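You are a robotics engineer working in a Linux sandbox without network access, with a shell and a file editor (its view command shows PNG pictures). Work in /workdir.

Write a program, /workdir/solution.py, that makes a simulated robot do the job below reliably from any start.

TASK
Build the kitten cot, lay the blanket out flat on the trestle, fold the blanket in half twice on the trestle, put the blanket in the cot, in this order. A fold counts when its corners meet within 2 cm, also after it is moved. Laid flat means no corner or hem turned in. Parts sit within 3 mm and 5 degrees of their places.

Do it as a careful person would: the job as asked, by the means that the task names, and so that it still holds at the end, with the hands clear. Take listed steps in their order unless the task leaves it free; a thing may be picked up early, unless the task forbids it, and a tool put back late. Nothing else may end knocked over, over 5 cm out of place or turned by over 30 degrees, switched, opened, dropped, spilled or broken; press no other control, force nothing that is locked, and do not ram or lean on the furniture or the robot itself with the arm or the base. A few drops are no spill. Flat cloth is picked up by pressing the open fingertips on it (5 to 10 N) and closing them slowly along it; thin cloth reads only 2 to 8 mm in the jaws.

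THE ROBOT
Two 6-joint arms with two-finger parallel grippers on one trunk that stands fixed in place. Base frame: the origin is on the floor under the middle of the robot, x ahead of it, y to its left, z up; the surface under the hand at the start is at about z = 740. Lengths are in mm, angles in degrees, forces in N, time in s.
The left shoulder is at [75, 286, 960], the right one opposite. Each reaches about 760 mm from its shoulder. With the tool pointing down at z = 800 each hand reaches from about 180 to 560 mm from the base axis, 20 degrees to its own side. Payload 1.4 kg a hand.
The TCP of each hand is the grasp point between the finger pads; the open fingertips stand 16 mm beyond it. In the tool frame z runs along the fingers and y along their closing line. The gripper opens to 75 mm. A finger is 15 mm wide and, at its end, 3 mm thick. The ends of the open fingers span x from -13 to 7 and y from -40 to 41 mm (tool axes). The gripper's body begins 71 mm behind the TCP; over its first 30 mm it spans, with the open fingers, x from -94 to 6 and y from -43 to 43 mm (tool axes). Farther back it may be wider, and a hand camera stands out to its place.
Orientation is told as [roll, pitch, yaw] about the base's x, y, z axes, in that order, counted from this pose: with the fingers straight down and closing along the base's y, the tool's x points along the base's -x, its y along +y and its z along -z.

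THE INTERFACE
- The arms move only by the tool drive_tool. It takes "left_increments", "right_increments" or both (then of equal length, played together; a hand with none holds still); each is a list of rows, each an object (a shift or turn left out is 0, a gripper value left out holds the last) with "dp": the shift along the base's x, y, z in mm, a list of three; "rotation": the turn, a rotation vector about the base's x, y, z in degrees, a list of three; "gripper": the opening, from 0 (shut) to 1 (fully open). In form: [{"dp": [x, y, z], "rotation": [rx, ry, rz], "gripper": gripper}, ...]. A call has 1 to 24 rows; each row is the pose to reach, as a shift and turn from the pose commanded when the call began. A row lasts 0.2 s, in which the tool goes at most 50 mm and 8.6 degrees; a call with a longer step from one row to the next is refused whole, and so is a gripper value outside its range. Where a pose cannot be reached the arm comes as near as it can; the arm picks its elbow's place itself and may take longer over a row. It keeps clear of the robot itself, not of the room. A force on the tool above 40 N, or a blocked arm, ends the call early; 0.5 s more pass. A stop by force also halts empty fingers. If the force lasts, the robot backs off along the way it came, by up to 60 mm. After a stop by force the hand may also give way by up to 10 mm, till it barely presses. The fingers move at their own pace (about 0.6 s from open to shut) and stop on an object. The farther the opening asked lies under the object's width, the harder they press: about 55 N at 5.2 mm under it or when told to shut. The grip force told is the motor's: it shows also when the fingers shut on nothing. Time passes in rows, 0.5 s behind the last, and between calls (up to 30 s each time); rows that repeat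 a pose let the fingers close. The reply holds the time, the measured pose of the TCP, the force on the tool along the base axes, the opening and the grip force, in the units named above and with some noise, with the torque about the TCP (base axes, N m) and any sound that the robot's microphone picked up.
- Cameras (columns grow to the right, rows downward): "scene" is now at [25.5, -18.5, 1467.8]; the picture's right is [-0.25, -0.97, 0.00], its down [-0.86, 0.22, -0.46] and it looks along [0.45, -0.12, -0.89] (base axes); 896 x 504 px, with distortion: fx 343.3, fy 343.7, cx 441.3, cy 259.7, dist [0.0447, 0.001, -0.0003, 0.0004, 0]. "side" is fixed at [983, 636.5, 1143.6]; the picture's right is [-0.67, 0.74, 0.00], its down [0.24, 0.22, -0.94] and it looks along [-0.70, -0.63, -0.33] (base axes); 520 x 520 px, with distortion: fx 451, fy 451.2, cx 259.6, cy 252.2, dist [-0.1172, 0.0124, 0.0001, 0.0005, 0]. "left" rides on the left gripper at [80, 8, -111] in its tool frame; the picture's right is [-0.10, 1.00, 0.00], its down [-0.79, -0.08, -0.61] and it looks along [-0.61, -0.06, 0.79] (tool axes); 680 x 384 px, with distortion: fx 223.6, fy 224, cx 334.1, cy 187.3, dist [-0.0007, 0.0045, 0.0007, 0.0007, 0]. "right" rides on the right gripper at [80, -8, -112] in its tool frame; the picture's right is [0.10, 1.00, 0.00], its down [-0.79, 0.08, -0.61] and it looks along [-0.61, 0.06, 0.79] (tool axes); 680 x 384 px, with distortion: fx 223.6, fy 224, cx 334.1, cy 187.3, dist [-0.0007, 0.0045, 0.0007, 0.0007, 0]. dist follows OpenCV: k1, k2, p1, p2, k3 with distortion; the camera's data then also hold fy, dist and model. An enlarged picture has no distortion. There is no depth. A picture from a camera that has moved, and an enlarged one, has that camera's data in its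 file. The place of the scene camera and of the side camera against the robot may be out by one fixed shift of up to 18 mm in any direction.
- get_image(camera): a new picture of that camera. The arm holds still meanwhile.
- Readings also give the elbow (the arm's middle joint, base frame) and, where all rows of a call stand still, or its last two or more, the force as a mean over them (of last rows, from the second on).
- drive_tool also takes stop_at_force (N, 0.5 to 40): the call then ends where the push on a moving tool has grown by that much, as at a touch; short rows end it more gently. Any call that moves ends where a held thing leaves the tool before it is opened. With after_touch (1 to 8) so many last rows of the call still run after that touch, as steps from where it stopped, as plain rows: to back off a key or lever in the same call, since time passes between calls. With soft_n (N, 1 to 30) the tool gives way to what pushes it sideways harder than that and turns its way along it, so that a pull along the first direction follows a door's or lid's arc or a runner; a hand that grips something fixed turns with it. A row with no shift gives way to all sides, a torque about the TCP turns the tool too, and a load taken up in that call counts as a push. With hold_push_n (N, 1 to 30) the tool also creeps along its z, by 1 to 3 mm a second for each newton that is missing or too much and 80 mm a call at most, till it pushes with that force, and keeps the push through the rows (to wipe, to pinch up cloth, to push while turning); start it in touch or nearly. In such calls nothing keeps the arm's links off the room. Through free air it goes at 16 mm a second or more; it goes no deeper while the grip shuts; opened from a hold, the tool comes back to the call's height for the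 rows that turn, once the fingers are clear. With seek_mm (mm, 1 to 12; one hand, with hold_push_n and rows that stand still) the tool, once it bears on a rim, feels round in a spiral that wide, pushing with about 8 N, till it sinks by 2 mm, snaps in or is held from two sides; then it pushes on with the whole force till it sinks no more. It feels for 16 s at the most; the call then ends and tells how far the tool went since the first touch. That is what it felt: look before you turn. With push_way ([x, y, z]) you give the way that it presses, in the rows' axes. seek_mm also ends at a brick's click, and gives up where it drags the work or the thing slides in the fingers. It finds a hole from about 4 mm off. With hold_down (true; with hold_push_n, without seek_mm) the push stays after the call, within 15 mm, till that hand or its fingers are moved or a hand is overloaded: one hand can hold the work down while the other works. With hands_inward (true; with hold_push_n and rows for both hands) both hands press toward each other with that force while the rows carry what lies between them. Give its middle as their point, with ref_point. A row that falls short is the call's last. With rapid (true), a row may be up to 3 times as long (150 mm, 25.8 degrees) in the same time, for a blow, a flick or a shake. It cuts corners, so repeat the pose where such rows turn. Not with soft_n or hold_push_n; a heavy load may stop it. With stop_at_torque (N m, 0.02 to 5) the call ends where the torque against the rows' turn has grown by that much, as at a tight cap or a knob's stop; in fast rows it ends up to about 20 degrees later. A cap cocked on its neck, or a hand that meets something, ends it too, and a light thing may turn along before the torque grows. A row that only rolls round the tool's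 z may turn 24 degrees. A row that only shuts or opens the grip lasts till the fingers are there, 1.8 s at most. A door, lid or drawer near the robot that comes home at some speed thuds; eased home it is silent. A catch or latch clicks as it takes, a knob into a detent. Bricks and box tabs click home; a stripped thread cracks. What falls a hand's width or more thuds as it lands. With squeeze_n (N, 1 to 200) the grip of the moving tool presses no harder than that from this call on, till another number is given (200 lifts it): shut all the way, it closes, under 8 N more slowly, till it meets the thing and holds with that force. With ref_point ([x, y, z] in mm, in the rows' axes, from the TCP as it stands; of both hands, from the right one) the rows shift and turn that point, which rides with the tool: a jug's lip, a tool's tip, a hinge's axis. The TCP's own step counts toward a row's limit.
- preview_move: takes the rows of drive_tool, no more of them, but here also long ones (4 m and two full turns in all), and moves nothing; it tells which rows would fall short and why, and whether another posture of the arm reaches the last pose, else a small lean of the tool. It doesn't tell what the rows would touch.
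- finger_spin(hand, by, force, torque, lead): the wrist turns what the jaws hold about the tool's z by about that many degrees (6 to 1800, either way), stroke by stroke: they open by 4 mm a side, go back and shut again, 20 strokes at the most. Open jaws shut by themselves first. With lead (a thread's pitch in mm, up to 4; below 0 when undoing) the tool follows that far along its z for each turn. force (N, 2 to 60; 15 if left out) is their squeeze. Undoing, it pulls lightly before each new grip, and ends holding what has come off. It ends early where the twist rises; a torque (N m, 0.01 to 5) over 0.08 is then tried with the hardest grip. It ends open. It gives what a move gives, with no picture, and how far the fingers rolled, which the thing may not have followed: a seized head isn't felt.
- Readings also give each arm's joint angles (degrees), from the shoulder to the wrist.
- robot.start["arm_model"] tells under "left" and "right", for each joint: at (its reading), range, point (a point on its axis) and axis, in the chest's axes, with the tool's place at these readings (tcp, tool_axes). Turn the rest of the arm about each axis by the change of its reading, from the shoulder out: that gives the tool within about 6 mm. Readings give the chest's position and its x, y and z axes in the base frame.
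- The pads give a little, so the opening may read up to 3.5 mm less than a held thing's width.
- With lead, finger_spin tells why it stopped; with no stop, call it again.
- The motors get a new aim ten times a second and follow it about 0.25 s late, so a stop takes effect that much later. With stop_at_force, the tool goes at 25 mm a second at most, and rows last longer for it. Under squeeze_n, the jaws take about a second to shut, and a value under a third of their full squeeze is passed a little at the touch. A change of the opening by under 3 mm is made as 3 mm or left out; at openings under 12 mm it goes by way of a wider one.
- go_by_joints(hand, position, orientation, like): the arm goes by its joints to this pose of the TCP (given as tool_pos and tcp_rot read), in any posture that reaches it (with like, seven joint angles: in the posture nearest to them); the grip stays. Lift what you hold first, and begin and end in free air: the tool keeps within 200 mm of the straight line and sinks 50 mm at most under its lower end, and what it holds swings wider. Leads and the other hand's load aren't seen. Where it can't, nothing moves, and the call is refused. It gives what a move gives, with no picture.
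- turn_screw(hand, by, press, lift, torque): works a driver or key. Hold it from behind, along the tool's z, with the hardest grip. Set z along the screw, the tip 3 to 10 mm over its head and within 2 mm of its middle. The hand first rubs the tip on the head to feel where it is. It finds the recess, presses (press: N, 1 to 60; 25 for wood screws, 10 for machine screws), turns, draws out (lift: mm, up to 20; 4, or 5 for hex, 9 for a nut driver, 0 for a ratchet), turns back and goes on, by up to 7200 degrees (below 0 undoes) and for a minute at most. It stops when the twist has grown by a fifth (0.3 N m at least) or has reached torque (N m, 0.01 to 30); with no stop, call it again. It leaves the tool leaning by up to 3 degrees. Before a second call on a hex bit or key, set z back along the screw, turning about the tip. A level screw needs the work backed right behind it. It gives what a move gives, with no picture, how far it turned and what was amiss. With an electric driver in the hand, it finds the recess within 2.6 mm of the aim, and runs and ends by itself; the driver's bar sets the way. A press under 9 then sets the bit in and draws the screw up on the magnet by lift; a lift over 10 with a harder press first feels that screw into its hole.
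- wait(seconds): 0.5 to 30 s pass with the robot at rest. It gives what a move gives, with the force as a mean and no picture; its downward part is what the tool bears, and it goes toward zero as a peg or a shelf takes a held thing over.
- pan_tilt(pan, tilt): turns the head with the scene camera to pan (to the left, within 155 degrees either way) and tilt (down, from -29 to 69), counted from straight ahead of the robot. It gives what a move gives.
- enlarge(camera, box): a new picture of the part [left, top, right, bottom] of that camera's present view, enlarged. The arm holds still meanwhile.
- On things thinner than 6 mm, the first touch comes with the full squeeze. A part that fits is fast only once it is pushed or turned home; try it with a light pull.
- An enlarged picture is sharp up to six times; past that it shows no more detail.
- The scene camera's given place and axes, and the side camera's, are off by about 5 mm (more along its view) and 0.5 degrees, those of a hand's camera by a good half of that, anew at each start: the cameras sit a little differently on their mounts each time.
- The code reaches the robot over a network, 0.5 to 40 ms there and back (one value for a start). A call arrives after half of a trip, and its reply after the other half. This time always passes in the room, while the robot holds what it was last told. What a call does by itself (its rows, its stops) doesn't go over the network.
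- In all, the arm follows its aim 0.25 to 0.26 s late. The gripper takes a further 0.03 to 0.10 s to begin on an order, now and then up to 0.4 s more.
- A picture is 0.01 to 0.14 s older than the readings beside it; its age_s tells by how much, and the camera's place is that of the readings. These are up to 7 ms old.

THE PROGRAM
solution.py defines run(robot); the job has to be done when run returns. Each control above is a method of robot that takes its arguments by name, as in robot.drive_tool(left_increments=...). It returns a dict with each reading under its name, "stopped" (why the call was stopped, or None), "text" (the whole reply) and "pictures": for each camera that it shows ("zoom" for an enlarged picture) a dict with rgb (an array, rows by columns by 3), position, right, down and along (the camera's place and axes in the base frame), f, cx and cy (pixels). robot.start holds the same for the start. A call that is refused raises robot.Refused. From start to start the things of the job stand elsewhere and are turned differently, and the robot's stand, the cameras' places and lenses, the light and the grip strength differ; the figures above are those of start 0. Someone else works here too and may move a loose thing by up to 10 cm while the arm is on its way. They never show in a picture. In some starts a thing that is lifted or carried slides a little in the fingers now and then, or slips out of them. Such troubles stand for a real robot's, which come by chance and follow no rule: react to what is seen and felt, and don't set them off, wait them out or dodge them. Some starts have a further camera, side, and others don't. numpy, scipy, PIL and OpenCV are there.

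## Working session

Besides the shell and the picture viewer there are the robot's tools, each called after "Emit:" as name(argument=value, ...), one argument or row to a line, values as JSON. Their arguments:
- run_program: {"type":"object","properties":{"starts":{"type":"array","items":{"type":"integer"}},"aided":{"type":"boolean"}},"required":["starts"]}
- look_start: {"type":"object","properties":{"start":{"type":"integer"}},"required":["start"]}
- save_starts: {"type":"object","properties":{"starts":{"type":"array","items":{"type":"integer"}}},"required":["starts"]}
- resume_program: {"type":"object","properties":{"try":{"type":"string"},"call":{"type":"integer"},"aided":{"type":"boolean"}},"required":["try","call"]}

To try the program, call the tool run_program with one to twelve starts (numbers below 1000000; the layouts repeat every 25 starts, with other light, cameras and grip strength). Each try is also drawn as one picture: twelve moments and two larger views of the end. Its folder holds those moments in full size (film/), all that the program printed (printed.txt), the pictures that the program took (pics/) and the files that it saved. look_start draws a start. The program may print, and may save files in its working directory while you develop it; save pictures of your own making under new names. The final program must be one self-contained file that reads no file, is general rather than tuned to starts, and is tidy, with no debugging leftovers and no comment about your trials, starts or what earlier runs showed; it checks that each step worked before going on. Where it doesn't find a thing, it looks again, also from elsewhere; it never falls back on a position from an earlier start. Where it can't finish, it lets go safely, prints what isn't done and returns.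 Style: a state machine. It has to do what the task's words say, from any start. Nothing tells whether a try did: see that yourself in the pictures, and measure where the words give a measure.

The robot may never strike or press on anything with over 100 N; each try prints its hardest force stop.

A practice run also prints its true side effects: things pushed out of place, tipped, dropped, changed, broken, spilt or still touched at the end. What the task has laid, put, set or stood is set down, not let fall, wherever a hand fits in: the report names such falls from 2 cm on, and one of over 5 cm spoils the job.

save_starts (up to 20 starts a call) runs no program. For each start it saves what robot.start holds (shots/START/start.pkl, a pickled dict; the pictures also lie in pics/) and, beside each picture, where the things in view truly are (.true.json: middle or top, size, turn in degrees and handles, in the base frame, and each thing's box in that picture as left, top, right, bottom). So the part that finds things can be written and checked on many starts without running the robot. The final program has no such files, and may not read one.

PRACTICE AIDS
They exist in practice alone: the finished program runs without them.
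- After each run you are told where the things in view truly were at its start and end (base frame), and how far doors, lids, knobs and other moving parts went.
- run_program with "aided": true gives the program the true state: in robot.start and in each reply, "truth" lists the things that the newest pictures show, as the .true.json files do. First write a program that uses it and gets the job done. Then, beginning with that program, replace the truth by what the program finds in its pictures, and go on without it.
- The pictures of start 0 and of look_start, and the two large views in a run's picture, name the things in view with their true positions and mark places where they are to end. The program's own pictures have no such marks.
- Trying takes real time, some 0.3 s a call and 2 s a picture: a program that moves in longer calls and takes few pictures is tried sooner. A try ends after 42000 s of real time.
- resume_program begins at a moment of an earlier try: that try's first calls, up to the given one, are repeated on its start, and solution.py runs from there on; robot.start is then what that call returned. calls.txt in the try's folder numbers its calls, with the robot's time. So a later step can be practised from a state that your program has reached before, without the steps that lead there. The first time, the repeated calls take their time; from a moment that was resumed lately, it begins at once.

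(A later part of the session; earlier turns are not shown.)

View /workdir/runs/074_start19/film.png

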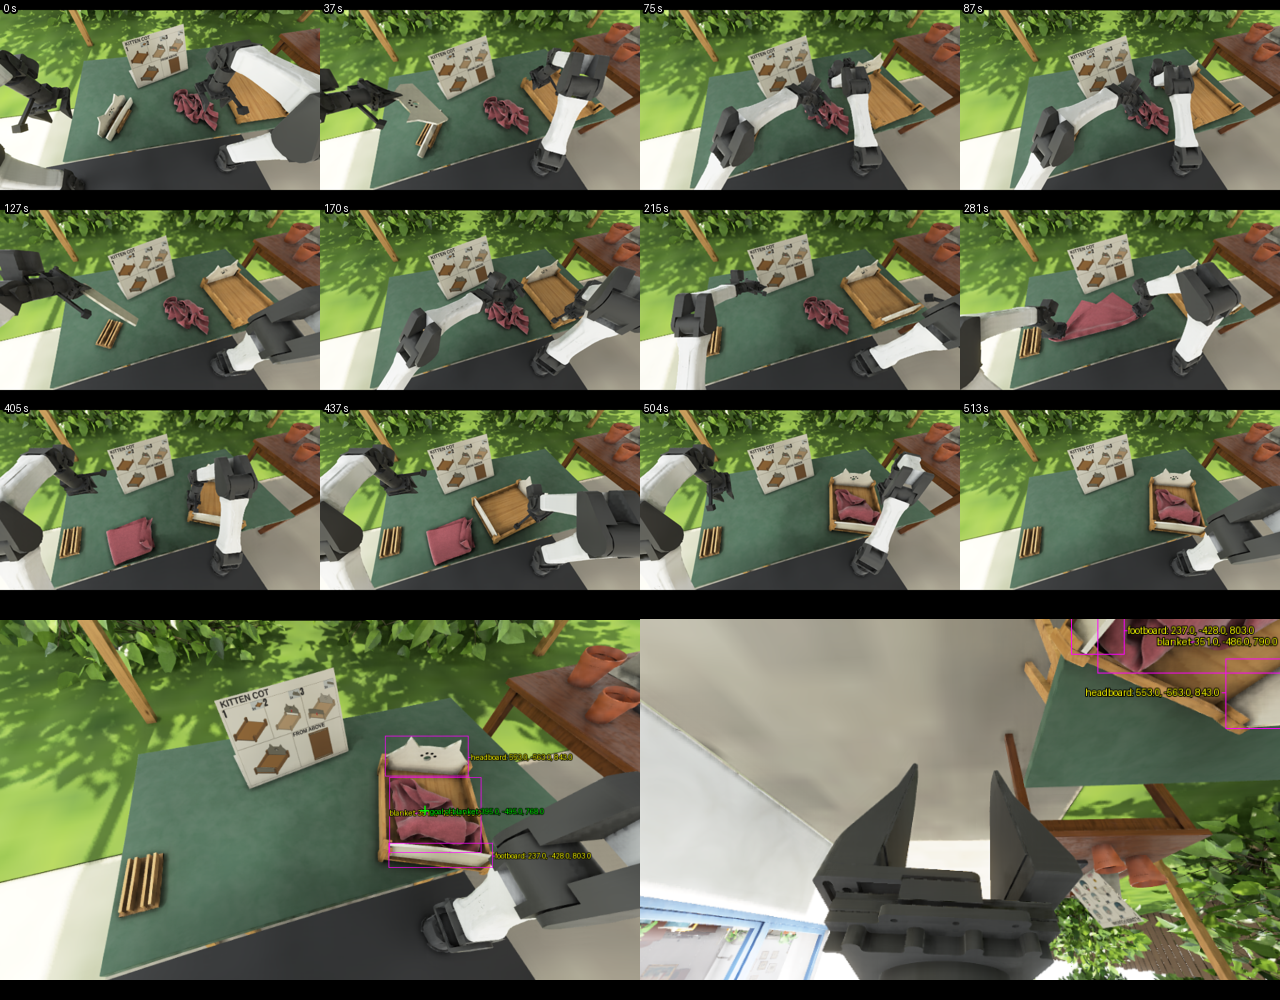

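```bash
cd /workdir && wc -l src/*.py && cat src/a_base.py src/d_rig.py
```

```text
   204 src/a_base.py
   222 src/b_shapes.py
    81 src/c_room.py
   252 src/d_rig.py
   439 src/e_survey.py
   113 src/f_reach.py
   483 src/g_build.py
   358 src/h_cloth.py
   173 src/i_fold.py
   199 src/j_job.py
  2524 total
"""Builds the kitten cot, spreads the blanket, folds it twice and lays it in the cot."""
import contextlib
import enum
import itertools
import re

import cv2
import numpy as np
from scipy import ndimage, optimize
from scipy.spatial.transform import Rotation

HANDS = ("left", "right")
SIDE = {"left": 1.0, "right": -1.0}
OTHER = {"left": "right", "right": "left"}
EX, EY, EZ = np.eye(3)
TABLE_Z = 740.0


# ---------------------------------------------------------------- geometry

def unit(v):
    v = np.asarray(v, float)
    return v / np.maximum(np.linalg.norm(v, axis=-1, keepdims=True), 1e-12)


def norm(v):
    return np.linalg.norm(v, axis=-1)


def turn(axis, degrees=1.0):
    return Rotation.from_rotvec(np.radians(degrees) * np.asarray(axis, float)).as_matrix()


def turn_vector(rotation):
    return np.degrees(Rotation.from_matrix(rotation).as_rotvec())


def frame(rotation=np.eye(3), origin=(0, 0, 0)):
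    pose = np.zeros(np.broadcast_shapes(np.shape(rotation)[:-2], np.shape(origin)[:-1]) + (4, 4))
    pose[..., :3, :3], pose[..., :3, 3], pose[..., 3, 3] = rotation, origin, 1.0
    return pose


def shift(x, y=None, z=None):
    return frame(origin=x if y is None else (x, y, z))


def inverse(pose):
    return frame(pose[:3, :3].T, -pose[:3, :3].T @ pose[:3, 3])


def apply(pose, points):
    """Carries points by one pose, or by each pose of a stack."""
    origin = pose[:3, 3] if pose.ndim == 2 else pose[..., None, :3, 3]
    return np.asarray(points, float) @ np.swapaxes(pose[..., :3, :3], -1, -2) + origin


def blend(a, b, share):
    rotation = turn(turn_vector(b[:3, :3] @ a[:3, :3].T), share) @ a[:3, :3]
    return frame(rotation, a[:3, 3] + share * (b[:3, 3] - a[:3, 3]))


def apart(a, b):
    """Distance (mm) and angle (degrees) between two poses."""
    return norm(a[:3, 3] - b[:3, 3]), norm(turn_vector(a[:3, :3] @ b[:3, :3].T))


def heading(v):
    return np.degrees(np.arctan2(v[1], v[0]))


def toward(degrees):
    return np.array([np.cos(np.radians(degrees)), np.sin(np.radians(degrees)), 0.0])


def wrap(degrees):
    return (degrees + 180.0) % 360.0 - 180.0


def at_height(point, z):
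    return np.array([point[0], point[1], z], float)


# ---------------------------------------------------------------- arm kinematics

DOWN = np.diag([-1.0, 1.0, -1.0])
ARM_BASE = {hand: np.array([60.0, 300.0 * SIDE[hand], 960.0]) for hand in HANDS}
SHOULDER, UPPER_ARM, FOREARM, WRIST = 20.0, 264.0, np.hypot(245.0, 60.0), 74.0
FOREARM_KINK = np.degrees(np.arctan2(60.0, 245.0))
WRIST_TO_TCP, TIP = np.array([44.0, 0.0, 166.3]), np.array([0.0, 0.0, 15.5])
JOINT_RANGE = {
    "left": np.array([[-173, 148], [-88, 118], [2, 175], [-88, 88], [-88, 88], [-118, 118.0]]),
    "right": np.array([[-148, 173], [-88, 118], [2, 175], [-88, 88], [-88, 88], [-118, 118.0]]),
}
MOTOR_RANGE = {hand: limits + [(1, -1), (1, -1), (18, -1), (1, -1), (1, -1), (1, -1)]
               for hand, limits in JOINT_RANGE.items()}
MOST_BIAS = np.array([3.0, 4.0, 4.0, 9.0, 9.0, 12.0])


def about(axis, angles):
    """Rotations about one of the three axes, for an array of angles in radians."""
    i, j = (axis + 1) % 3, (axis + 2) % 3
    matrices = np.zeros(np.shape(angles) + (3, 3))
    matrices[..., axis, axis] = 1.0
    matrices[..., i, i] = matrices[..., j, j] = np.cos(angles)
    matrices[..., j, i], matrices[..., i, j] = np.sin(angles), -np.sin(angles)
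    return matrices


def arm_points(hand, joints):
    """Shoulder, elbow and the two wrist joints, and the tool's pose, for one posture or many."""
    swing, shoulder, elbow, wrist, bend, roll = np.moveaxis(np.radians(joints), -1, 0)
    plane = about(2, swing)
    points = [ARM_BASE[hand] + SHOULDER * plane[..., 0]]
    for length, angle in ((UPPER_ARM, shoulder), (FOREARM, shoulder + elbow - np.radians(FOREARM_KINK)),
                          (WRIST, shoulder + elbow + wrist)):
        points.append(points[-1] + length * (plane @ about(1, angle))[..., 2])
    rotation = plane @ about(1, shoulder + elbow + wrist - np.pi) @ about(0, bend) @ about(2, roll) @ DOWN
    return np.stack(points, -2), frame(rotation, points[-1] + rotation @ WRIST_TO_TCP)


def tool_pose(hand, joints):
    return arm_points(hand, joints)[1]


def tip(poses):
    return poses[..., :3, 3] + poses[..., :3, :3] @ TIP


def solve_arm(hand, poses):
    """Joint angles for one tool pose or many, and the slack (degrees) to the nearest limit."""
    rotation = poses[..., :3, :3]
    x, y, z = np.moveaxis(poses[..., :3, 3] - rotation @ WRIST_TO_TCP - ARM_BASE[hand], -1, 0)
    swing = np.arctan2(y, x)
    c, s = np.cos(swing)[..., None], np.sin(swing)[..., None]
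    m = rotation @ DOWN
    ahead, across = c * m[..., 0, :] + s * m[..., 1, :], c * m[..., 1, :] - s * m[..., 0, :]
    pitch = np.arctan2(ahead[..., 2], m[..., 2, 2])
    bend = -np.arcsin(np.clip(across[..., 2], -1, 1))
    roll = np.arctan2(across[..., 0], across[..., 1])
    out, up = np.hypot(x, y) - SHOULDER + WRIST * np.sin(pitch), z + WRIST * np.cos(pitch)
    span = np.hypot(out, up)
    knee = np.arccos(np.clip((span ** 2 - UPPER_ARM ** 2 - FOREARM ** 2) / (2 * UPPER_ARM * FOREARM), -1, 1))
    shoulder = np.arctan2(out, up) - np.arctan2(FOREARM * np.sin(knee), UPPER_ARM + FOREARM * np.cos(knee))
    elbow = knee + np.radians(FOREARM_KINK)
    joints = np.degrees(np.stack([swing, shoulder, elbow, pitch + np.pi - shoulder - elbow, bend, roll], -1))
    limits = JOINT_RANGE[hand]
    slack = np.minimum(joints - limits[:, 0], limits[:, 1] - joints).min(-1)
    return joints, np.minimum(slack, (UPPER_ARM + FOREARM - span) / 2.0)


# ---------------------------------------------------------------- pictures

class Picture:
    """A picture with its camera: maps between pixels and the base frame."""

    def __init__(self, data, gains=(1.0, 1.0, 1.0), correction=np.eye(4)):
        self.rgb = np.asarray(data["rgb"], np.float32) * np.float32(gains)
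        axes = Rotation.from_matrix(np.array([data["right"], data["down"], data["along"]]).T)
        self.pose = correction @ frame(axes.as_matrix(), data["position"])
        self.focal = np.array([data["f"], data.get("fy", data["f"])], float)
        self.middle = np.array([data["cx"], data["cy"]], float)
        self.lens = np.array(data.get("dist", np.zeros(5)), float)
        self.size = np.array(self.rgb.shape[1::-1])
        self.hidden = np.zeros(self.rgb.shape[:2], bool)

    @property
    def eye(self):
        return self.pose[:3, 3]

    def _distort(self, p):
        k1, k2, p1, p2, k3 = self.lens
        x, y = p[..., 0], p[..., 1]
        r2 = x * x + y * y
        gain = 1 + r2 * (k1 + r2 * (k2 + r2 * k3))
        return np.stack([x * gain + 2 * p1 * x * y + p2 * (r2 + 2 * x * x),
                         y * gain + 2 * p2 * x * y + p1 * (r2 + 2 * y * y)], -1)

    def pixels(self, points):
        local = (np.asarray(points, float) - self.eye) @ self.pose[:3, :3]
        flat = local[..., :2] / np.maximum(local[..., 2], 0.2 * norm(local[..., :2]) + 1e-6)[..., None]
        return (self._distort(flat) if self.lens.any() else flat) * self.focal + self.middle

    def rays(self, pixels):
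        seen = flat = (np.asarray(pixels, float) - self.middle) / self.focal
        for _ in range(8 if self.lens.any() else 0):
            flat = flat + 0.9 * (seen - self._distort(flat))
        return unit(np.concatenate([flat, np.ones(flat.shape[:-1] + (1,))], -1) @ self.pose[:3, :3].T)

    def on_level(self, pixels, z):
        rays = self.rays(pixels)
        return self.eye + rays * ((z - self.eye[2]) / np.minimum(rays[..., 2], -1e-3))[..., None]

    def shows(self, pixels, margin=0):
        return np.all((pixels >= margin) & (pixels <= self.size - 1 - margin), -1)


def sample(image, pixels):
    """Values of an image at fractional pixels of any shape; zero outside."""
    flat = np.asarray(pixels, np.float32).reshape(-1, 2)
    count = len(flat)
    flat = np.concatenate([flat, np.zeros((1024 - count % 1024, 2), np.float32)]).reshape(-1, 1024, 2)
    values = cv2.remap(image, flat, None, cv2.INTER_LINEAR)
    return values.reshape((-1,) + image.shape[2:])[:count].reshape(np.shape(pixels)[:-1] + image.shape[2:])


# ---------------------------------------------------------------- the robot

class Trouble(Exception):
    """A step did not work out."""


class Stopped(Trouble):
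    """The robot ended a move early."""


class Unseen(Trouble):
    """A thing was not found in the pictures."""


class Calibration:
    """How an arm's readings differ from where it is: a shift, and a zero and a gain for each joint."""

    SPREAD = np.r_[12, 12, 6, 0.5, 0.5, 0.5, 3, 3, 3, np.full(6, 0.008)]
    MIDDLE = np.array([0, 30, 90, 40, 0, 0])

    def __init__(self, hand, values=np.zeros(15)):
        self.hand, self.values = hand, values

    def _error(self, joints):
        return self.values[3:9] + self.values[9:] * (joints - self.MIDDLE)

    def joints(self, told):
        joints = solve_arm(self.hand, shift(self.values[:3]) @ told)[0]
        return joints + self._error(joints)

    def told(self, joints):
        return shift(-self.values[:3]) @ tool_pose(self.hand, joints - self._error(joints))


class Rig:
    """Moves the arms to absolute poses and takes pictures, both corrected by what it has measured."""

    ROW_MM, ROW_DEGREES, ROWS = 46.0, 7.8, 24
    STIFFNESS = np.array([80.0, 80.0, 80.0, 10.0, 10.0, 10.0]) * 1000

    def __init__(self, robot):
        self.robot = robot
        self.reading = robot.start
        self.calibration = {hand: Calibration(hand) for hand in HANDS}
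        self.bias = unbiased(HANDS)
        self.command = {hand: self.told(hand) for hand in HANDS}
        self.sent, self.goal, self.queue = dict(self.command), dict(self.command), []
        self.opening = {hand: self.gap(hand) for hand in HANDS}
        self.load = {hand: () for hand in HANDS}
        self.gains, self.correction = np.ones(3), np.eye(4)
        self.view = Picture(robot.start["pictures"]["scene"])
        self.hand_views = {hand: Picture(robot.start["pictures"][hand], correction=inverse(self.told(hand)))
                           for hand in HANDS}

    def told(self, hand):
        rotation = Rotation.from_euler("xyz", self.reading[hand + "_tcp_rot"], True).as_matrix()
        return frame(rotation @ DOWN, self.reading[hand + "_tool_pos"])

    def solve(self, hand, poses):
        joints, slack = solve_arm(hand, poses)
        return joints, np.minimum(slack, solve_arm(hand, self.calibration[hand].told(joints))[1])

    def joints(self, hand):
        return self.calibration[hand].joints(self.told(hand))

    def pose(self, hand):
        return tool_pose(hand, self.joints(hand))

    def gap(self, hand):
        return self.reading[hand + "_finger_gap"]

    def posture(self, hand):
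        return solve_arm(hand, self.goal[hand])[0]

    def balls(self, hand):
        return arm_balls(hand, self.posture(hand), self.opening[hand], self.load[hand])

    def lean(self, hand, force):
        """The added bias with which the soft joints push with a force at the fingertips."""
        tips = tip(tool_pose(hand, self.posture(hand) + np.r_[np.zeros((1, 6)), 0.1 * np.eye(6)]))
        return np.degrees((tips[1:] - tips[0]) / np.radians(0.1) @ force / self.STIFFNESS)

    def play(self, paths, grips=None, pace=1.0, bias=None, rows=1, more=False, **options):
        """Plays joint paths of equal length together, easing in and out.

        grips gives a hand's opening, or its openings spread over the move; bias the joint angles
        by which the command is to lie past the path's end. With more, the move goes out with the next one.
        """
        bias = {hand: (bias or {}).get(hand, self.bias[hand]) for hand in paths}
        motor, effort = {}, 1e-6
        for hand, path in paths.items():
            aims = solve_arm(hand, self.calibration[hand].told(path))[0]
            first = solve_arm(hand, self.command[hand])[0] - aims[0]
            motor[hand] = np.clip(aims + np.linspace(first, bias[hand], len(path)), *MOTOR_RANGE[hand].T)
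            poses = tool_pose(hand, motor[hand])
            turns = Rotation.from_matrix(poses[1:, :3, :3] @ poses[:-1, :3, :3].swapaxes(1, 2)).magnitude()
            effort = np.maximum.reduce([effort + 0 * turns, np.degrees(turns) / self.ROW_DEGREES,
                                        norm(np.diff(poses[:, :3, 3], axis=0)) / self.ROW_MM / pace,
                                        np.abs(np.diff(motor[hand], axis=0)).max(1) / 12.0])
        spent = np.r_[0, np.cumsum(effort)]
        rows = max(rows, int(np.ceil(spent[-1] + min(2.0, 1.5 * np.sqrt(spent[-1])))))
        speeds = np.minimum(np.minimum(np.arange(1, rows + 1), np.arange(rows, 0, -1)), 3)
        while spent[-1] * speeds.max() / speeds.sum() > 1:
            speeds = np.insert(speeds, len(speeds) // 2, speeds.max())
        marks = spent[-1] * np.cumsum(speeds) / speeds.sum()
        rows = [{} for _ in marks]
        for hand, path in paths.items():
            track = tool_pose(hand, np.stack([np.interp(marks, spent, q) for q in motor[hand].T], 1))
            grip = np.ravel((grips or {}).get(hand, self.opening[hand]))
            openings = np.interp(np.linspace(0, 1, len(marks) + 1)[1:], np.linspace(0, 1, len(grip)), grip)
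            for row, pose, opening in zip(rows, track, openings):
                row[hand] = pose, opening
            self.command[hand], self.opening[hand] = rows[-1][hand]
            self.goal[hand], self.bias[hand] = tool_pose(hand, path[-1]), bias[hand]
        self.queue += rows
        while self.queue and not more:
            self._send(options)

    def _send(self, options):
        rows, self.queue = self.queue[:self.ROWS], self.queue[self.ROWS:]
        hands = [hand for hand in HANDS if any(hand in row for row in rows)]
        increments = {}
        for hand in hands:
            start, step = self.sent[hand], {"dp": [0, 0, 0]}
            for row in rows:
                if hand in row:
                    pose, opening = row[hand]
                    step = {"dp": (pose[:3, 3] - start[:3, 3]).round(3).tolist(),
                            "rotation": turn_vector(pose[:3, :3] @ start[:3, :3].T).round(3).tolist(),
                            "gripper": float(np.clip(opening / 75.0, 0, 1))}
                    self.sent[hand] = pose
                increments.setdefault(hand + "_increments", []).append(step)
        try:
            self.reading = self.robot.drive_tool(**increments, **options)
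            stop = self.reading["stopped"]
        except self.robot.Refused as refusal:
            stop = "a move was refused: %s" % refusal
        short = "out of reach" in self.reading["text"] and re.search(r"\b%d\b" % len(rows), self.reading["text"].split("can:")[1].split("(")[0])
        if stop or short:
            self.queue = []
            for hand in HANDS:
                self.stand(hand)
            raise Stopped(stop or "a pose was out of reach")

    def stand(self, hand):
        """Commands a hand to where it is, so that its command is known again after a stop."""
        pose, reading = self.told(hand), self.reading
        with contextlib.suppress(self.robot.Refused):
            self.reading = self.robot.go_by_joints(hand=hand, position=reading[hand + "_tool_pos"],
                                                   orientation=reading[hand + "_tcp_rot"], like=reading[hand + "_joint angles"])
        trace("stand", hand, self.reading is not reading, apart(pose, self.told(hand)))
        self.sent[hand] = self.command[hand] = pose
        self.goal[hand], self.bias[hand] = tool_pose(hand, self.calibration[hand].joints(pose)), np.zeros(6)
        self.opening[hand] = self.gap(hand) * (self.reading[hand + "_grasp_force"] < 10)

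    def move(self, goals, grips=None, **options):
        """Moves hands in straight lines, each to a pose or through equally many poses."""
        self.play({hand: solve_arm(hand, dense([self.goal[hand], *np.reshape(goal, (-1, 4, 4))]))[0]
                   for hand, goal in goals.items()}, grips, **options)

    def stay(self, hands, grips=None, **options):
        self.move({hand: self.goal[hand] for hand in hands}, grips, **options)

    def sag(self, hands, share=1.0):
        """The bias that takes out what leaves the hands off their goals."""
        return {hand: np.clip(self.bias[hand] + share * (self.posture(hand) - self.joints(hand)),
                              -MOST_BIAS, MOST_BIAS) for hand in hands}

    def settle(self, hands, tolerance=2.0, rounds=3):
        probes = np.array([(0, 0, 16), (60, 0, 0), (0, 60, 0)])
        for _ in range(rounds):
            off = [hand for hand in hands
                   if norm(apply(self.goal[hand], probes) - apply(self.pose(hand), probes)).max() > tolerance]
            if off:
                self.stay(off, bias=self.sag(off))

    def detours(self, hand, start, end):
        """Pairs of postures to pass on the way: the straight way first, then ever wider ones."""
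        rng, thirds, ends = np.random.default_rng(0), np.linspace(start, end, 4)[1:3], tool_pose(hand, np.array([start, end]))
        yield thirds
        for attempt in range(1, 300):
            lift = np.array([0, -1, -0.3, 0, 0, 0]) * min(attempt, 4) * 6
            stray = (rng.normal(size=6) + 0.5 * rng.normal(size=(2, 6))) * min(max(attempt - 4, 0) ** 0.7 * 2, 40)
            stops = np.clip(thirds + lift + stray, *(MOTOR_RANGE[hand] + (6, -6)).T)
            yield stops
            aside = shift(rng.normal((0, 0, 40), min(30 + 2 * attempt, 110), (2, 3)))
            joints, slack = self.solve(hand, aside @ ends @ shift(-50 * EZ))
            yield np.where(slack[:, None] > 5, joints, stops)

    def route(self, hand, end, boxes, opening, margin):
        """A clear joint path to a posture; None if there is none."""
        start, other = self.posture(hand), self.balls(OTHER[hand])

        def room(path):
            balls = arm_balls(hand, path, opening, self.load[hand])
            return np.minimum(clearance(balls, boxes), between(balls, other) - 14)

        shares = np.linspace(0, 1, 49)
        ends = np.minimum(room(np.array([start, end])) - 2, margin)
        needed = np.interp(shares, [0, 0.25, 0.75, 1], [ends[0], margin, margin, ends[1]])
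        if between(arm_balls(hand, end, opening), other) < -15:
            return None
        for stops in self.detours(hand, start, end):
            path = np.stack([np.interp(shares, np.linspace(0, 1, 4), q) for q in np.r_[[start], stops, [end]].T], 1)
            wrists = arm_points(hand, path)[0][:, 3] - ARM_BASE[hand]
            ahead = wrists[:, 0] * np.cos(np.radians(path[:, 0])) + wrists[:, 1] * np.sin(np.radians(path[:, 0]))
            if ahead.min() > min(80, ahead[0] - 1, ahead[-1] - 1) and (room(path) >= needed).all():
                return path
        return None if margin < 15 else self.route(hand, end, boxes, opening, margin / 2)

    def travel(self, goals, boxes, grips=None, **options):
        """Takes hands through free air to poses, together where their ways are clear of each other."""
        openings = {**self.opening, **(grips or {})}
        paths = {hand: self.route(hand, solve_arm(hand, pose)[0], boxes, openings[hand], 26) for hand, pose in goals.items()}
        paths = {hand: path for hand, path in paths.items() if path is not None}
        if not paths:
            raise Trouble("no clear way for the arm")
        if len(paths) == 2:
            gaps = between(*(arm_balls(hand, paths[hand], 75, self.load[hand]) for hand in HANDS))
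            if gaps.min() < min(35, gaps[0] - 2, gaps[-1] - 2):
                paths.popitem()
        self.play(paths, grips, bias=unbiased(hand for hand in paths if not len(self.load[hand])), **options)
        if len(paths) < len(goals):
            self.travel({hand: pose for hand, pose in goals.items() if hand not in paths}, boxes, grips, **options)

    def look(self):
        self.view = Picture(self.robot.get_image(camera="scene")["pictures"]["scene"], self.gains, self.correction)
        return self.view

    def close_up(self, points, margin=4, camera="scene"):
        view, gains, correction = self.view, self.gains, self.correction
        if camera in HANDS:
            view, gains, correction = self.hand_views[camera], 1.0, self.pose(camera) @ inverse(self.told(camera))
            points = apply(inverse(self.pose(camera)), points)
        pixels = view.pixels(points)
        low = np.clip(pixels.min(0) - margin, 0, view.size - 20)
        high = np.clip(pixels.max(0) + margin, low + 20, view.size)
        reply = self.robot.enlarge(camera=camera, box=[int(v) for v in np.r_[low, high]])
        return Picture(reply["pictures"]["zoom"], gains, correction)


def unbiased(hands):
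    return {hand: np.zeros(6) for hand in hands}


def dense(poses, steps=8):
    """Tool poses between the given ones, with the fingertips going in straight lines."""
    ends = np.asarray(poses) @ shift(TIP)
    between_them = [blend(a, b, (i + 1) / steps) for a, b in zip(ends, ends[1:]) for i in range(steps)]
    return np.array([ends[0]] + between_them) @ shift(-TIP)
```

```bash
cd /workdir && cat src/h_cloth.py
```

```text
# ---------------------------------------------------------------- handling the blanket

LONG, SHORT = 520.0, 380.0
DIAGONAL = np.hypot(LONG, SHORT)
HEM = np.r_[block((-SHORT / 2, SHORT / 2), np.linspace(-LONG / 2, LONG / 2, 19), [0]),
            block(np.linspace(-SHORT / 2, SHORT / 2, 14), (-LONG / 2, -LONG / 3, LONG / 3, LONG / 2), [0])]
P = dict(slide=15, depth=50, step=8, floor=10, press=8, wipe=0, tension=12)


def trailing(length, laid, friction=0.3):
    """How far beyond a cloth's free end, and how high, it is held so that a part of it lies taut."""
    pull, hanging = friction * laid + 1e-3, length - laid
    return laid + pull * np.arcsinh(hanging / pull), np.hypot(hanging, pull) - pull


class Nip:
    """Where the fingers are to meet on the cloth, and from how far before and beyond that point along a heading.

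    The finger beyond stands higher by a step, on the layers that the finger before is to scoop off the trestle.
    """

    def __init__(self, point, closing, before, beyond=0.0, care=(1, 0.7, 4), step=0.0, level=TABLE_Z):
        self.point, self.closing, self.care, self.step = at_height(point, level), closing, care, step
        self.opening, self.back, self.up = before + beyond, (before - beyond) / 2, 2 + 0.8 * step * before / (before + beyond)

    def facing(self, way):
        """Counts the closing line from that end which is nearer to a heading, so that the cloth isn't twisted."""
        if abs(wrap(self.closing - way)) > 90:
            self.closing, self.back, self.step = self.closing + 180, -self.back, -self.step
        return self

    def nod(self, opening):
        return np.degrees(np.arcsin(self.step / max(opening, abs(self.step) + P["floor"])))

    def stations(self):
        """Above the cloth, open on it, and shut."""
        first, last = self.nod(self.opening), self.nod(0)
        return [Station(self.point + 85 * EZ, self.closing, first, (0.4, 0.2, 0.4), FREE, self.opening, 6, self.back, drop=60),
                Station(self.point + self.up * EZ, self.closing, first, self.care, pinching(first), self.opening, 4, self.back, 0),
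                Station(self.point + self.up * EZ, self.closing, last, self.care, pinching(last), 20, 2, self.back / 2, 0)]

    def shutting(self, start, end, share):
        """The hand's pose, between the open and the shut one, when the jaws have gone a share of their way."""
        first, now, last = (self.nod(opening * self.opening) for opening in (1, 1 - share, 0))
        pose, follow = (blend(start, end, (now - first) / (last - first)), (1.1, 1.1, 0.5)) if self.step else (start, 0.5)
        return shift(tip(start) + (self.point - tip(start)) * follow * share - tip(pose)) @ pose


class Squeeze(Nip):
    """The fingertips stand on the trestle on either side of a corner, and gather all its layers as they follow it inward."""

    def __init__(self, corner, inward, depth):
        super().__init__(corner + depth * toward(inward), inward + 90, 37.5, 37.5, (2, 0.5, 4))
        self.slide = P["slide"] * toward(inward)

    def shutting(self, start, end, share):
        return shift(share * self.slide) @ start


def corner_nip(point, inward, layers=1):
    depth, step = {1: (44, 0), 2: (P["depth"], P["step"])}[layers]
    return Nip(point + depth * toward(inward), inward, depth + 14, step=step)


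def approaches(nips, later):
    return {hand: nip.stations() + (later[hand] if later else []) for hand, nip in nips.items()}


class Cloth:
    """Pinches, carries and lays the blanket."""

    def __init__(self, rig, scene):
        self.rig, self.scene = rig, scene
        self.flips, self.spot, self.run_up = {}, None, 0.0

    def at(self, away, left, up=0.0):
        return apply(self.spot, (away, left, up))

    def local(self, points):
        return apply(inverse(self.spot), points)

    def way(self, degrees=0.0):
        return heading(self.spot[:3, 0]) + degrees

    def choose_spot(self, **moved):
        """Picks the place for the flat blanket: clear of the edges and of the things, in sight and near."""
        scene, eye = self.scene, self.rig.view.eye
        spots = scene.table @ np.concatenate([frame(turn(EZ, yaw), block(np.arange(-190, -60, 6), np.arange(-130, 260, 10), [0]))
                                              for yaw in range(-12, 13, 3)])
        points = apply(spots, HEM)
        edges = (scene.table_size / 2 + 5 - np.abs(apply(inverse(scene.table), points)[..., :2])).min(-1)
        over_beam = eye + (points - eye) * (eye[2] - 899) / (eye[2] - TABLE_Z)
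        room = np.minimum.reduce([edges, scene.room(points, **moved), BODY.distance(over_beam - 30 * EZ)]).min(1)
        scores = np.interp(room, (-200, 28, 38), (-200, 28, 31)) - 0.15 * norm(spots[:, :2, 3] - (250, -20))
        self.spot = spots[np.argmax(scores)]
        self.run_up = max(far for far in range(0, 51, 5)
                          if not far or scene.room(apply(self.spot, HEM[HEM[:, 0] > 150] + far * EX), **moved).min() > 3)
        trace("spot", self.spot[:3, 3], self.way(), room[np.argmax(scores)], self.run_up)

    def look(self):
        region = apply(self.spot, HEM * (1.1, 1.1, 1))
        self.scene.expect_blanket(region)
        self.scene.step_aside([hand for hand in HANDS if hand not in self.flips], region)
        outline = self.scene.find_blanket()
        trace("blanket", outline.area / LONG / SHORT, outline=outline)
        return outline

    def plan(self, stations, flips=None):
        cost, paths, flips = plan_paths(self.rig, stations, self.scene.boxes("table", "blanket"), flips,
                                        any(hand not in stations for hand in self.flips))
        if not np.isfinite(cost):
            raise Trouble("the blanket is out of reach")
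        for hand in paths:
            if OTHER[hand] not in {**paths, **self.flips}:
                self.scene.make_way(hand, paths[hand])
        return paths, flips

    def effort(self, nips, later=None):
        return plan_paths(self.rig, approaches(nips, later), self.scene.boxes("table", "blanket"), None,
                          any(hand not in nips for hand in self.flips))[0]

    def take(self, nips, later):
        for _ in range(2):
            if self.pinch({hand: nip for hand, nip in nips.items() if hand not in self.flips}, None if self.flips else later):
                return
        raise Trouble("the fingers got no hold of the blanket")

    def pinch(self, nips, later=None):
        """Presses the open fingertips on the cloth, closes them slowly and lifts; later are stations to go on to."""
        rig = self.rig
        paths, flips = self.plan(approaches(nips, later))
        downs = {hand: path[1] for hand, path in paths.items()}
        rig.travel({hand: path[0] for hand, path in paths.items()}, self.scene.boxes(),
                   {hand: nip.opening for hand, nip in nips.items()}, more=True)
        rig.move({hand: shift(22 * EZ) @ pose for hand, pose in downs.items()})
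        rig.move(downs, bias=rig.sag(nips), more=True)
        free = {hand: rig.bias[hand] for hand in nips}

        def pressing():
            return {hand: free[hand] + rig.lean(hand, -P["press"] * EZ) for hand in nips}

        rig.stay(nips, bias=pressing(), rows=2)
        trace("pressed", [(tip(rig.pose(h)) - tip(rig.goal[h]), rig.goal[h][:3, 2]) for h in nips], peek=(self, nips))
        with contextlib.suppress(Stopped):
            for shares in itertools.pairwise(np.linspace(0, 1, 5)):
                rig.move({hand: nip.shutting(*paths[hand][1:3], shares[1]) for hand, nip in nips.items()},
                         {hand: nip.opening * np.subtract(1, shares) for hand, nip in nips.items()},
                         bias=pressing(), rows=2, more=shares[1] < 1)
                trace("closing", peek=(self, nips), quiet=not PEEK)
        with contextlib.suppress(Stopped):
            if any(rig.opening[hand] for hand in nips):
                rig.stay(nips, dict.fromkeys(nips, 0))
        with contextlib.suppress(Stopped):
            rig.move({hand: shift(45 * EZ) @ rig.goal[hand] for hand in nips}, bias=free, pace=0.5)
        trace("pinched", [(h[0], rig.gap(h), (tip(rig.pose(h)) - nips[h].point).astype(int)) for h in nips], grips=(rig, nips))
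        self.flips.update({hand: flips[hand] for hand in nips if 0.8 < rig.gap(hand) < 35 and not rig.opening[hand]})
        return all(hand in self.flips for hand in nips)

    def carry(self, stations, **options):
        self.rig.move(self.plan(stations, self.flips)[0], **options)
        if not options.get("more") and any(self.rig.gap(hand) < 0.8 for hand in stations):
            raise Trouble("the blanket slipped out")

    def line(self, course, **options):
        """Stations for both hands from rows of (away, span, up)."""
        return {hand: [Station(self.at(away, SIDE[hand] * span / 2, up), self.way(), **options)
                       for away, span, up in course] for hand in HANDS}

    def span(self):
        return norm(tip(self.rig.pose("left")) - tip(self.rig.pose("right")))

    def stretch(self):
        """Lifts the blanket and parts the hands until it is taut between them; gives their distance."""
        rig = self.rig
        self.carry(self.line([(60, max(self.span(), 350), 420)]), pace=0.6)
        while True:
            across = tip(rig.goal["left"]) - tip(rig.goal["right"])
            if norm(across) > min(self.span() + 22, DIAGONAL):
                trace("taut", norm(across), self.span())
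                return self.span()
            rig.move({hand: shift(20 * SIDE[hand] * unit(across)) @ rig.goal[hand] for hand in HANDS})

    def lay(self, hem, span, hanging):
        """Lands the hanging cloth's end so far away, and draws the hands back and down to the near side of its place."""
        near = 14 - SHORT / 2
        course = [(0, hanging + 15)] + [trailing(hanging, share * hanging, 0.12) for share in (0.05, 0.2, 0.4, 0.6, 0.75)]
        course = [(hem - back, up) for back, up in course if hem - back > near]
        course += [(max(hem - hanging - 60, near), 10)] * int(hem - near > hanging - 30)
        paths = self.plan({hand: [Station(self.at(away, side * span / 2, up), self.way(-30 * side * (up < 100)), 15 * (up < 100),
                                          (0.3, 0.3, 0.3), opening=20, margin=12 if up > 100 else 4)
                                  for away, up in course] for hand, side in SIDE.items()}, self.flips)[0]
        self.rig.move({hand: path[0] for hand, path in paths.items()}, pace=0.3)
        self.rig.stay(paths, bias=self.rig.sag(paths, 0.7), rows=4, more=True)
        self.rig.move({hand: path[1:] for hand, path in paths.items()}, pace=0.45)
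        trace("laid", [tip(self.rig.pose(h)).astype(int) for h in HANDS], hem, [self.local(tip(p[0])).astype(int) for p in paths.values()])

    def let_go(self, outward):
        """Opens hands and strokes the cloth out with them, each toward a heading."""
        rig, stations = self.rig, {}
        flips = {hand: self.flips[hand] for hand in outward}
        for hand, way in outward.items():
            closing, point = heading(rig.goal[hand][:3, 1]) + 180 * flips[hand], tip(rig.goal[hand])
            stations[hand] = [Station(point + out * toward(way) + up * EZ, closing, care=(0.4, 0.15, 0.15), opening=30, margin=2)
                              for out, up in ((15 + P["wipe"], 0), (15 + P["wipe"], 45), (10, 110))]
        paths = self.plan(stations, flips)[0]
        rig.move({hand: shift(10 * toward(way)) @ rig.goal[hand] for hand, way in outward.items()},
                 dict.fromkeys(outward, 30), rows=4, more=True)
        self.flips = {hand: flip for hand, flip in self.flips.items() if hand not in outward}
        rig.move(paths, pace=0.5)

    def put_down(self):
        """Lowers what the hands still hold of the blanket onto the trestle, and takes them off it."""
        rig = self.rig
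        self.flips = {hand: flip for hand, flip in self.flips.items() if 0.8 < rig.gap(hand) < 20}
        with contextlib.suppress(Trouble):
            if self.flips:
                height = max(tip(rig.goal[hand])[2] for hand in self.flips) - TABLE_Z
                stations = self.line([(20, 260, max(height, 150)), (-90, 260, 40)])
                self.carry({hand: stations[hand] for hand in self.flips}, pace=0.5, more=True)
                self.let_go({hand: self.way(90 * SIDE[hand]) for hand in self.flips})
        self.flips = {}
        for hand in HANDS:
            with contextlib.suppress(Trouble):
                rig.stay([hand], {hand: 40}, rows=3, more=True)
                rig.move({hand: shift(max(TABLE_Z + 90 - tip(rig.goal[hand])[2], 0) * EZ) @ rig.goal[hand]}, bias=unbiased([hand]))

    def nips(self, tips):
        return {hand: corner_nip(t.point, t.inward).facing(self.way()) for hand, t in tips.items()}

    def within_reach(self, choices):
        """The first of some choices of tips, by hand, that can be pinched; None if none can."""
        return next((tips for tips in choices if self.scene.room([t.point for t in tips.values()]).min() > 0
                     and self.effort(self.nips(tips)) < 25), None)

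    def grab(self, tips, stirred=False):
        """Pinches up a tip of the outline with each hand named; where the cloth was stirred it looks for that tip anew."""
        for attempt in range(3):
            if attempt or stirred:
                seen = self.look().tips()
                tips = {hand: min(seen, key=lambda t: norm(t.point - old.point) - 40 * t.score)
                        for hand, old in tips.items() if hand not in self.flips}
            if self.pinch(self.nips(tips), None if self.flips else self.line([(100, LONG, 400)])):
                return
        raise Trouble("the fingers got no hold of the blanket")


class Spreader:
    """Lays the blanket out flat."""

    def __init__(self, cloth):
        self.cloth, self.rig, self.scene = cloth, cloth.rig, cloth.scene
        self.rng, self.shortfall = np.random.default_rng(0), 15.0

    def trail(self, hand, length):
        """Hangs the blanket from one hand and draws it aside, so that a corner that hangs so low lies in the open."""
        cloth, side = self.cloth, SIDE[hand]
        points = [at_height((tip(self.rig.goal[hand]) + cloth.at(-50, -150 * side)) / 2, TABLE_Z + 300)]
        points += [cloth.at(away, side * (aside * length - 145), up * length) for away, aside, up in
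                   ((-80, 0, 0.83), (-80, 0, 1.06), (-70, 0.01, 1), (0, 0.41, 0.6), (30, 0.69, 0.59))]
        path = cloth.plan({hand: [Station(point, cloth.way(), care=(0.1, 0.15, 0.15)) for point in points]}, cloth.flips)[0][hand]
        self.rig.move({hand: path[:3]}, pace=0.6)
        self.rig.move({hand: path[3:]}, pace=0.4)

    def take_anywhere(self, outline):
        """Pinches the blanket wherever it can be had, also in the cot; gives the hand that holds it."""
        cloth, scene, rim = self.cloth, self.scene, outline.points[:, :2].astype(np.float32)
        points = [point for point in self.rng.uniform(outline.points.min(0), outline.points.max(0), (300, 3))
                  if cv2.pointPolygonTest(rim, point[:2], True) > 22]
        points = np.array(points)[np.argsort(-np.minimum(scene.room(points), 45), kind="stable")]
        in_cot = outline.picture.on_level(outline.picture.pixels(points), TABLE_Z + COT_FLOOR + 3)
        points = np.r_[points[scene.room(points) > 30][:12], in_cot[scene.room(in_cot) < -55][:12]]
        for point in points:
            hand = min(HANDS, key=lambda hand: norm(point - ARM_BASE[hand]))
            nips = {hand: Nip(point, cloth.way(), 28, 28, care=(0.1, 0.7, 4), level=point[2] - 2)}
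            if cloth.effort(nips) < 10 and cloth.pinch(nips):
                return hand
        raise Trouble("the fingers got no hold of the blanket")

    def take_by_the_tail(self, outline, anywhere):
        """Takes the blanket up with one hand, and its lowest corner with the other, which it names."""
        cloth = self.cloth
        tips = sorted(outline.tips(), key=lambda t: -norm(t.point - outline.points.mean(0)) - 200 * (t.score > 0.6)
                      - 3 * min(t.point[0] - 225, 0))
        first = not anywhere and cloth.within_reach({hand: t} for t in tips for hand in HANDS[::1 if cloth.local(t.point)[1] > 100 else -1])
        if first:
            cloth.grab(first)
        hand = min(first) if first else self.take_anywhere(outline)
        for length in (630, 420)[::1 if first else -1]:
            self.trail(hand, length)
            with contextlib.suppress(Unseen):
                tips = sorted(cloth.look().tips(), key=lambda t: -t.point @ toward(cloth.way(-100 * SIDE[hand])) - 80 * t.score)
                tail = cloth.within_reach({OTHER[hand]: t} for t in tips[:3])
                if tail:
                    cloth.grab(tail)
                    return OTHER[hand]
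        raise Trouble("no corner of the blanket is within reach")

    def long_edges(self, tips):
        """The pairs of tips, by hand, that look like the ends of a long edge, the best first."""
        pairs = [(a, b) for a, b in itertools.permutations(tips, 2) if min(a.score, b.score) > 0.15
                 and LONG - 70 < norm(a.point - b.point) < LONG + 25 and (a.point - b.point) @ self.cloth.spot[:3, 1] > 300]
        pairs.sort(key=lambda pair: -sum(t.score + self.cloth.local(t.point)[0] / 400 for t in pair))
        return [dict(zip(HANDS, pair)) for pair in pairs]

    def trade(self, outline, tips, surer, doubt):
        """Gives up a hold for the free corner from which a long hem runs to the other hand; names the surer hand.

        doubt tells how much it counts against a trade that it gives up the hold that is more surely on a corner.
        """
        cloth, holds = self.cloth, {hand: tip(self.rig.pose(hand)) for hand in HANDS}
        high = holds[surer][2] > TABLE_Z + 60

        def merit(hand, corner):
            hold = holds[OTHER[hand]]
            return (4 * max(outline.hem(corner.point, hold), high) + 1.5 * min(corner.score / 0.4, 1)
                    - min(abs(norm(corner.point - hold) + 45 - LONG) / 100, 1.2) - doubt * (hand == surer))

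        choices = sorted(itertools.product(HANDS, tips), key=lambda choice: -merit(*choice))
        choice = cloth.within_reach({hand: corner} for hand, corner in choices[:4])
        if not choice:
            raise Trouble("no corner of the blanket is within reach")
        (hand, corner), = choice.items()
        trace("trade", hand, corner.point, corner.score, merit(hand, corner))
        cloth.let_go({hand: cloth.way(135 * SIDE[hand])})
        cloth.grab(choice, high)
        return hand if corner.score > 0.25 else OTHER[hand]

    def lay_out(self, surer):
        """Lays the blanket down from both hands until they hold a long edge and it lies taut before them."""
        cloth, misses = self.cloth, 0
        for _ in range(7):
            span = cloth.stretch()
            hanging = np.interp(span, (400, 440, 520, 620), (500, 352, 391, 320))
            beyond = cloth.run_up + self.shortfall if 440 < span < 520 else min(450 - cloth.spot[0, 3], cloth.run_up)
            cloth.lay(SHORT / 2 + beyond, min(span + P["tension"], LONG + 20), hanging)
            outline, near = cloth.look(), cloth.local(tip(self.rig.goal["left"]))[0]
            tips = [t for t in outline.tips() if cloth.local(t.point)[0] > near + 150]
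            if span < 440 or outline.area < 0.6 * LONG * SHORT or misses > 1 and not self.long_edges(tips):
                surer, misses = self.trade(outline, tips, surer, 0.1 if span > 590 else 1.5), 0
                continue
            away, left, _ = cloth.local(outline.points).T
            slack = near + hanging - away[np.abs(left) < 40].max()
            trace("slack", slack, self.shortfall, len(self.long_edges(tips)))
            if self.long_edges(tips):
                if slack < 12 or misses > 1:
                    return cloth.let_go({hand: cloth.way(135 * SIDE[hand]) for hand in HANDS})
                self.shortfall = min(self.shortfall + slack, 55)
            misses += 1
        raise Trouble("no long edge of the blanket was found")

    def spread(self, outline, afresh):
        """One round of laying the blanket out; afresh, it makes no use of how the blanket lies."""
        edge = not afresh and self.cloth.within_reach(self.long_edges(outline.tips()))
        if edge:
            self.cloth.grab(edge)
        self.lay_out("left" if edge else self.take_by_the_tail(outline, afresh))
```

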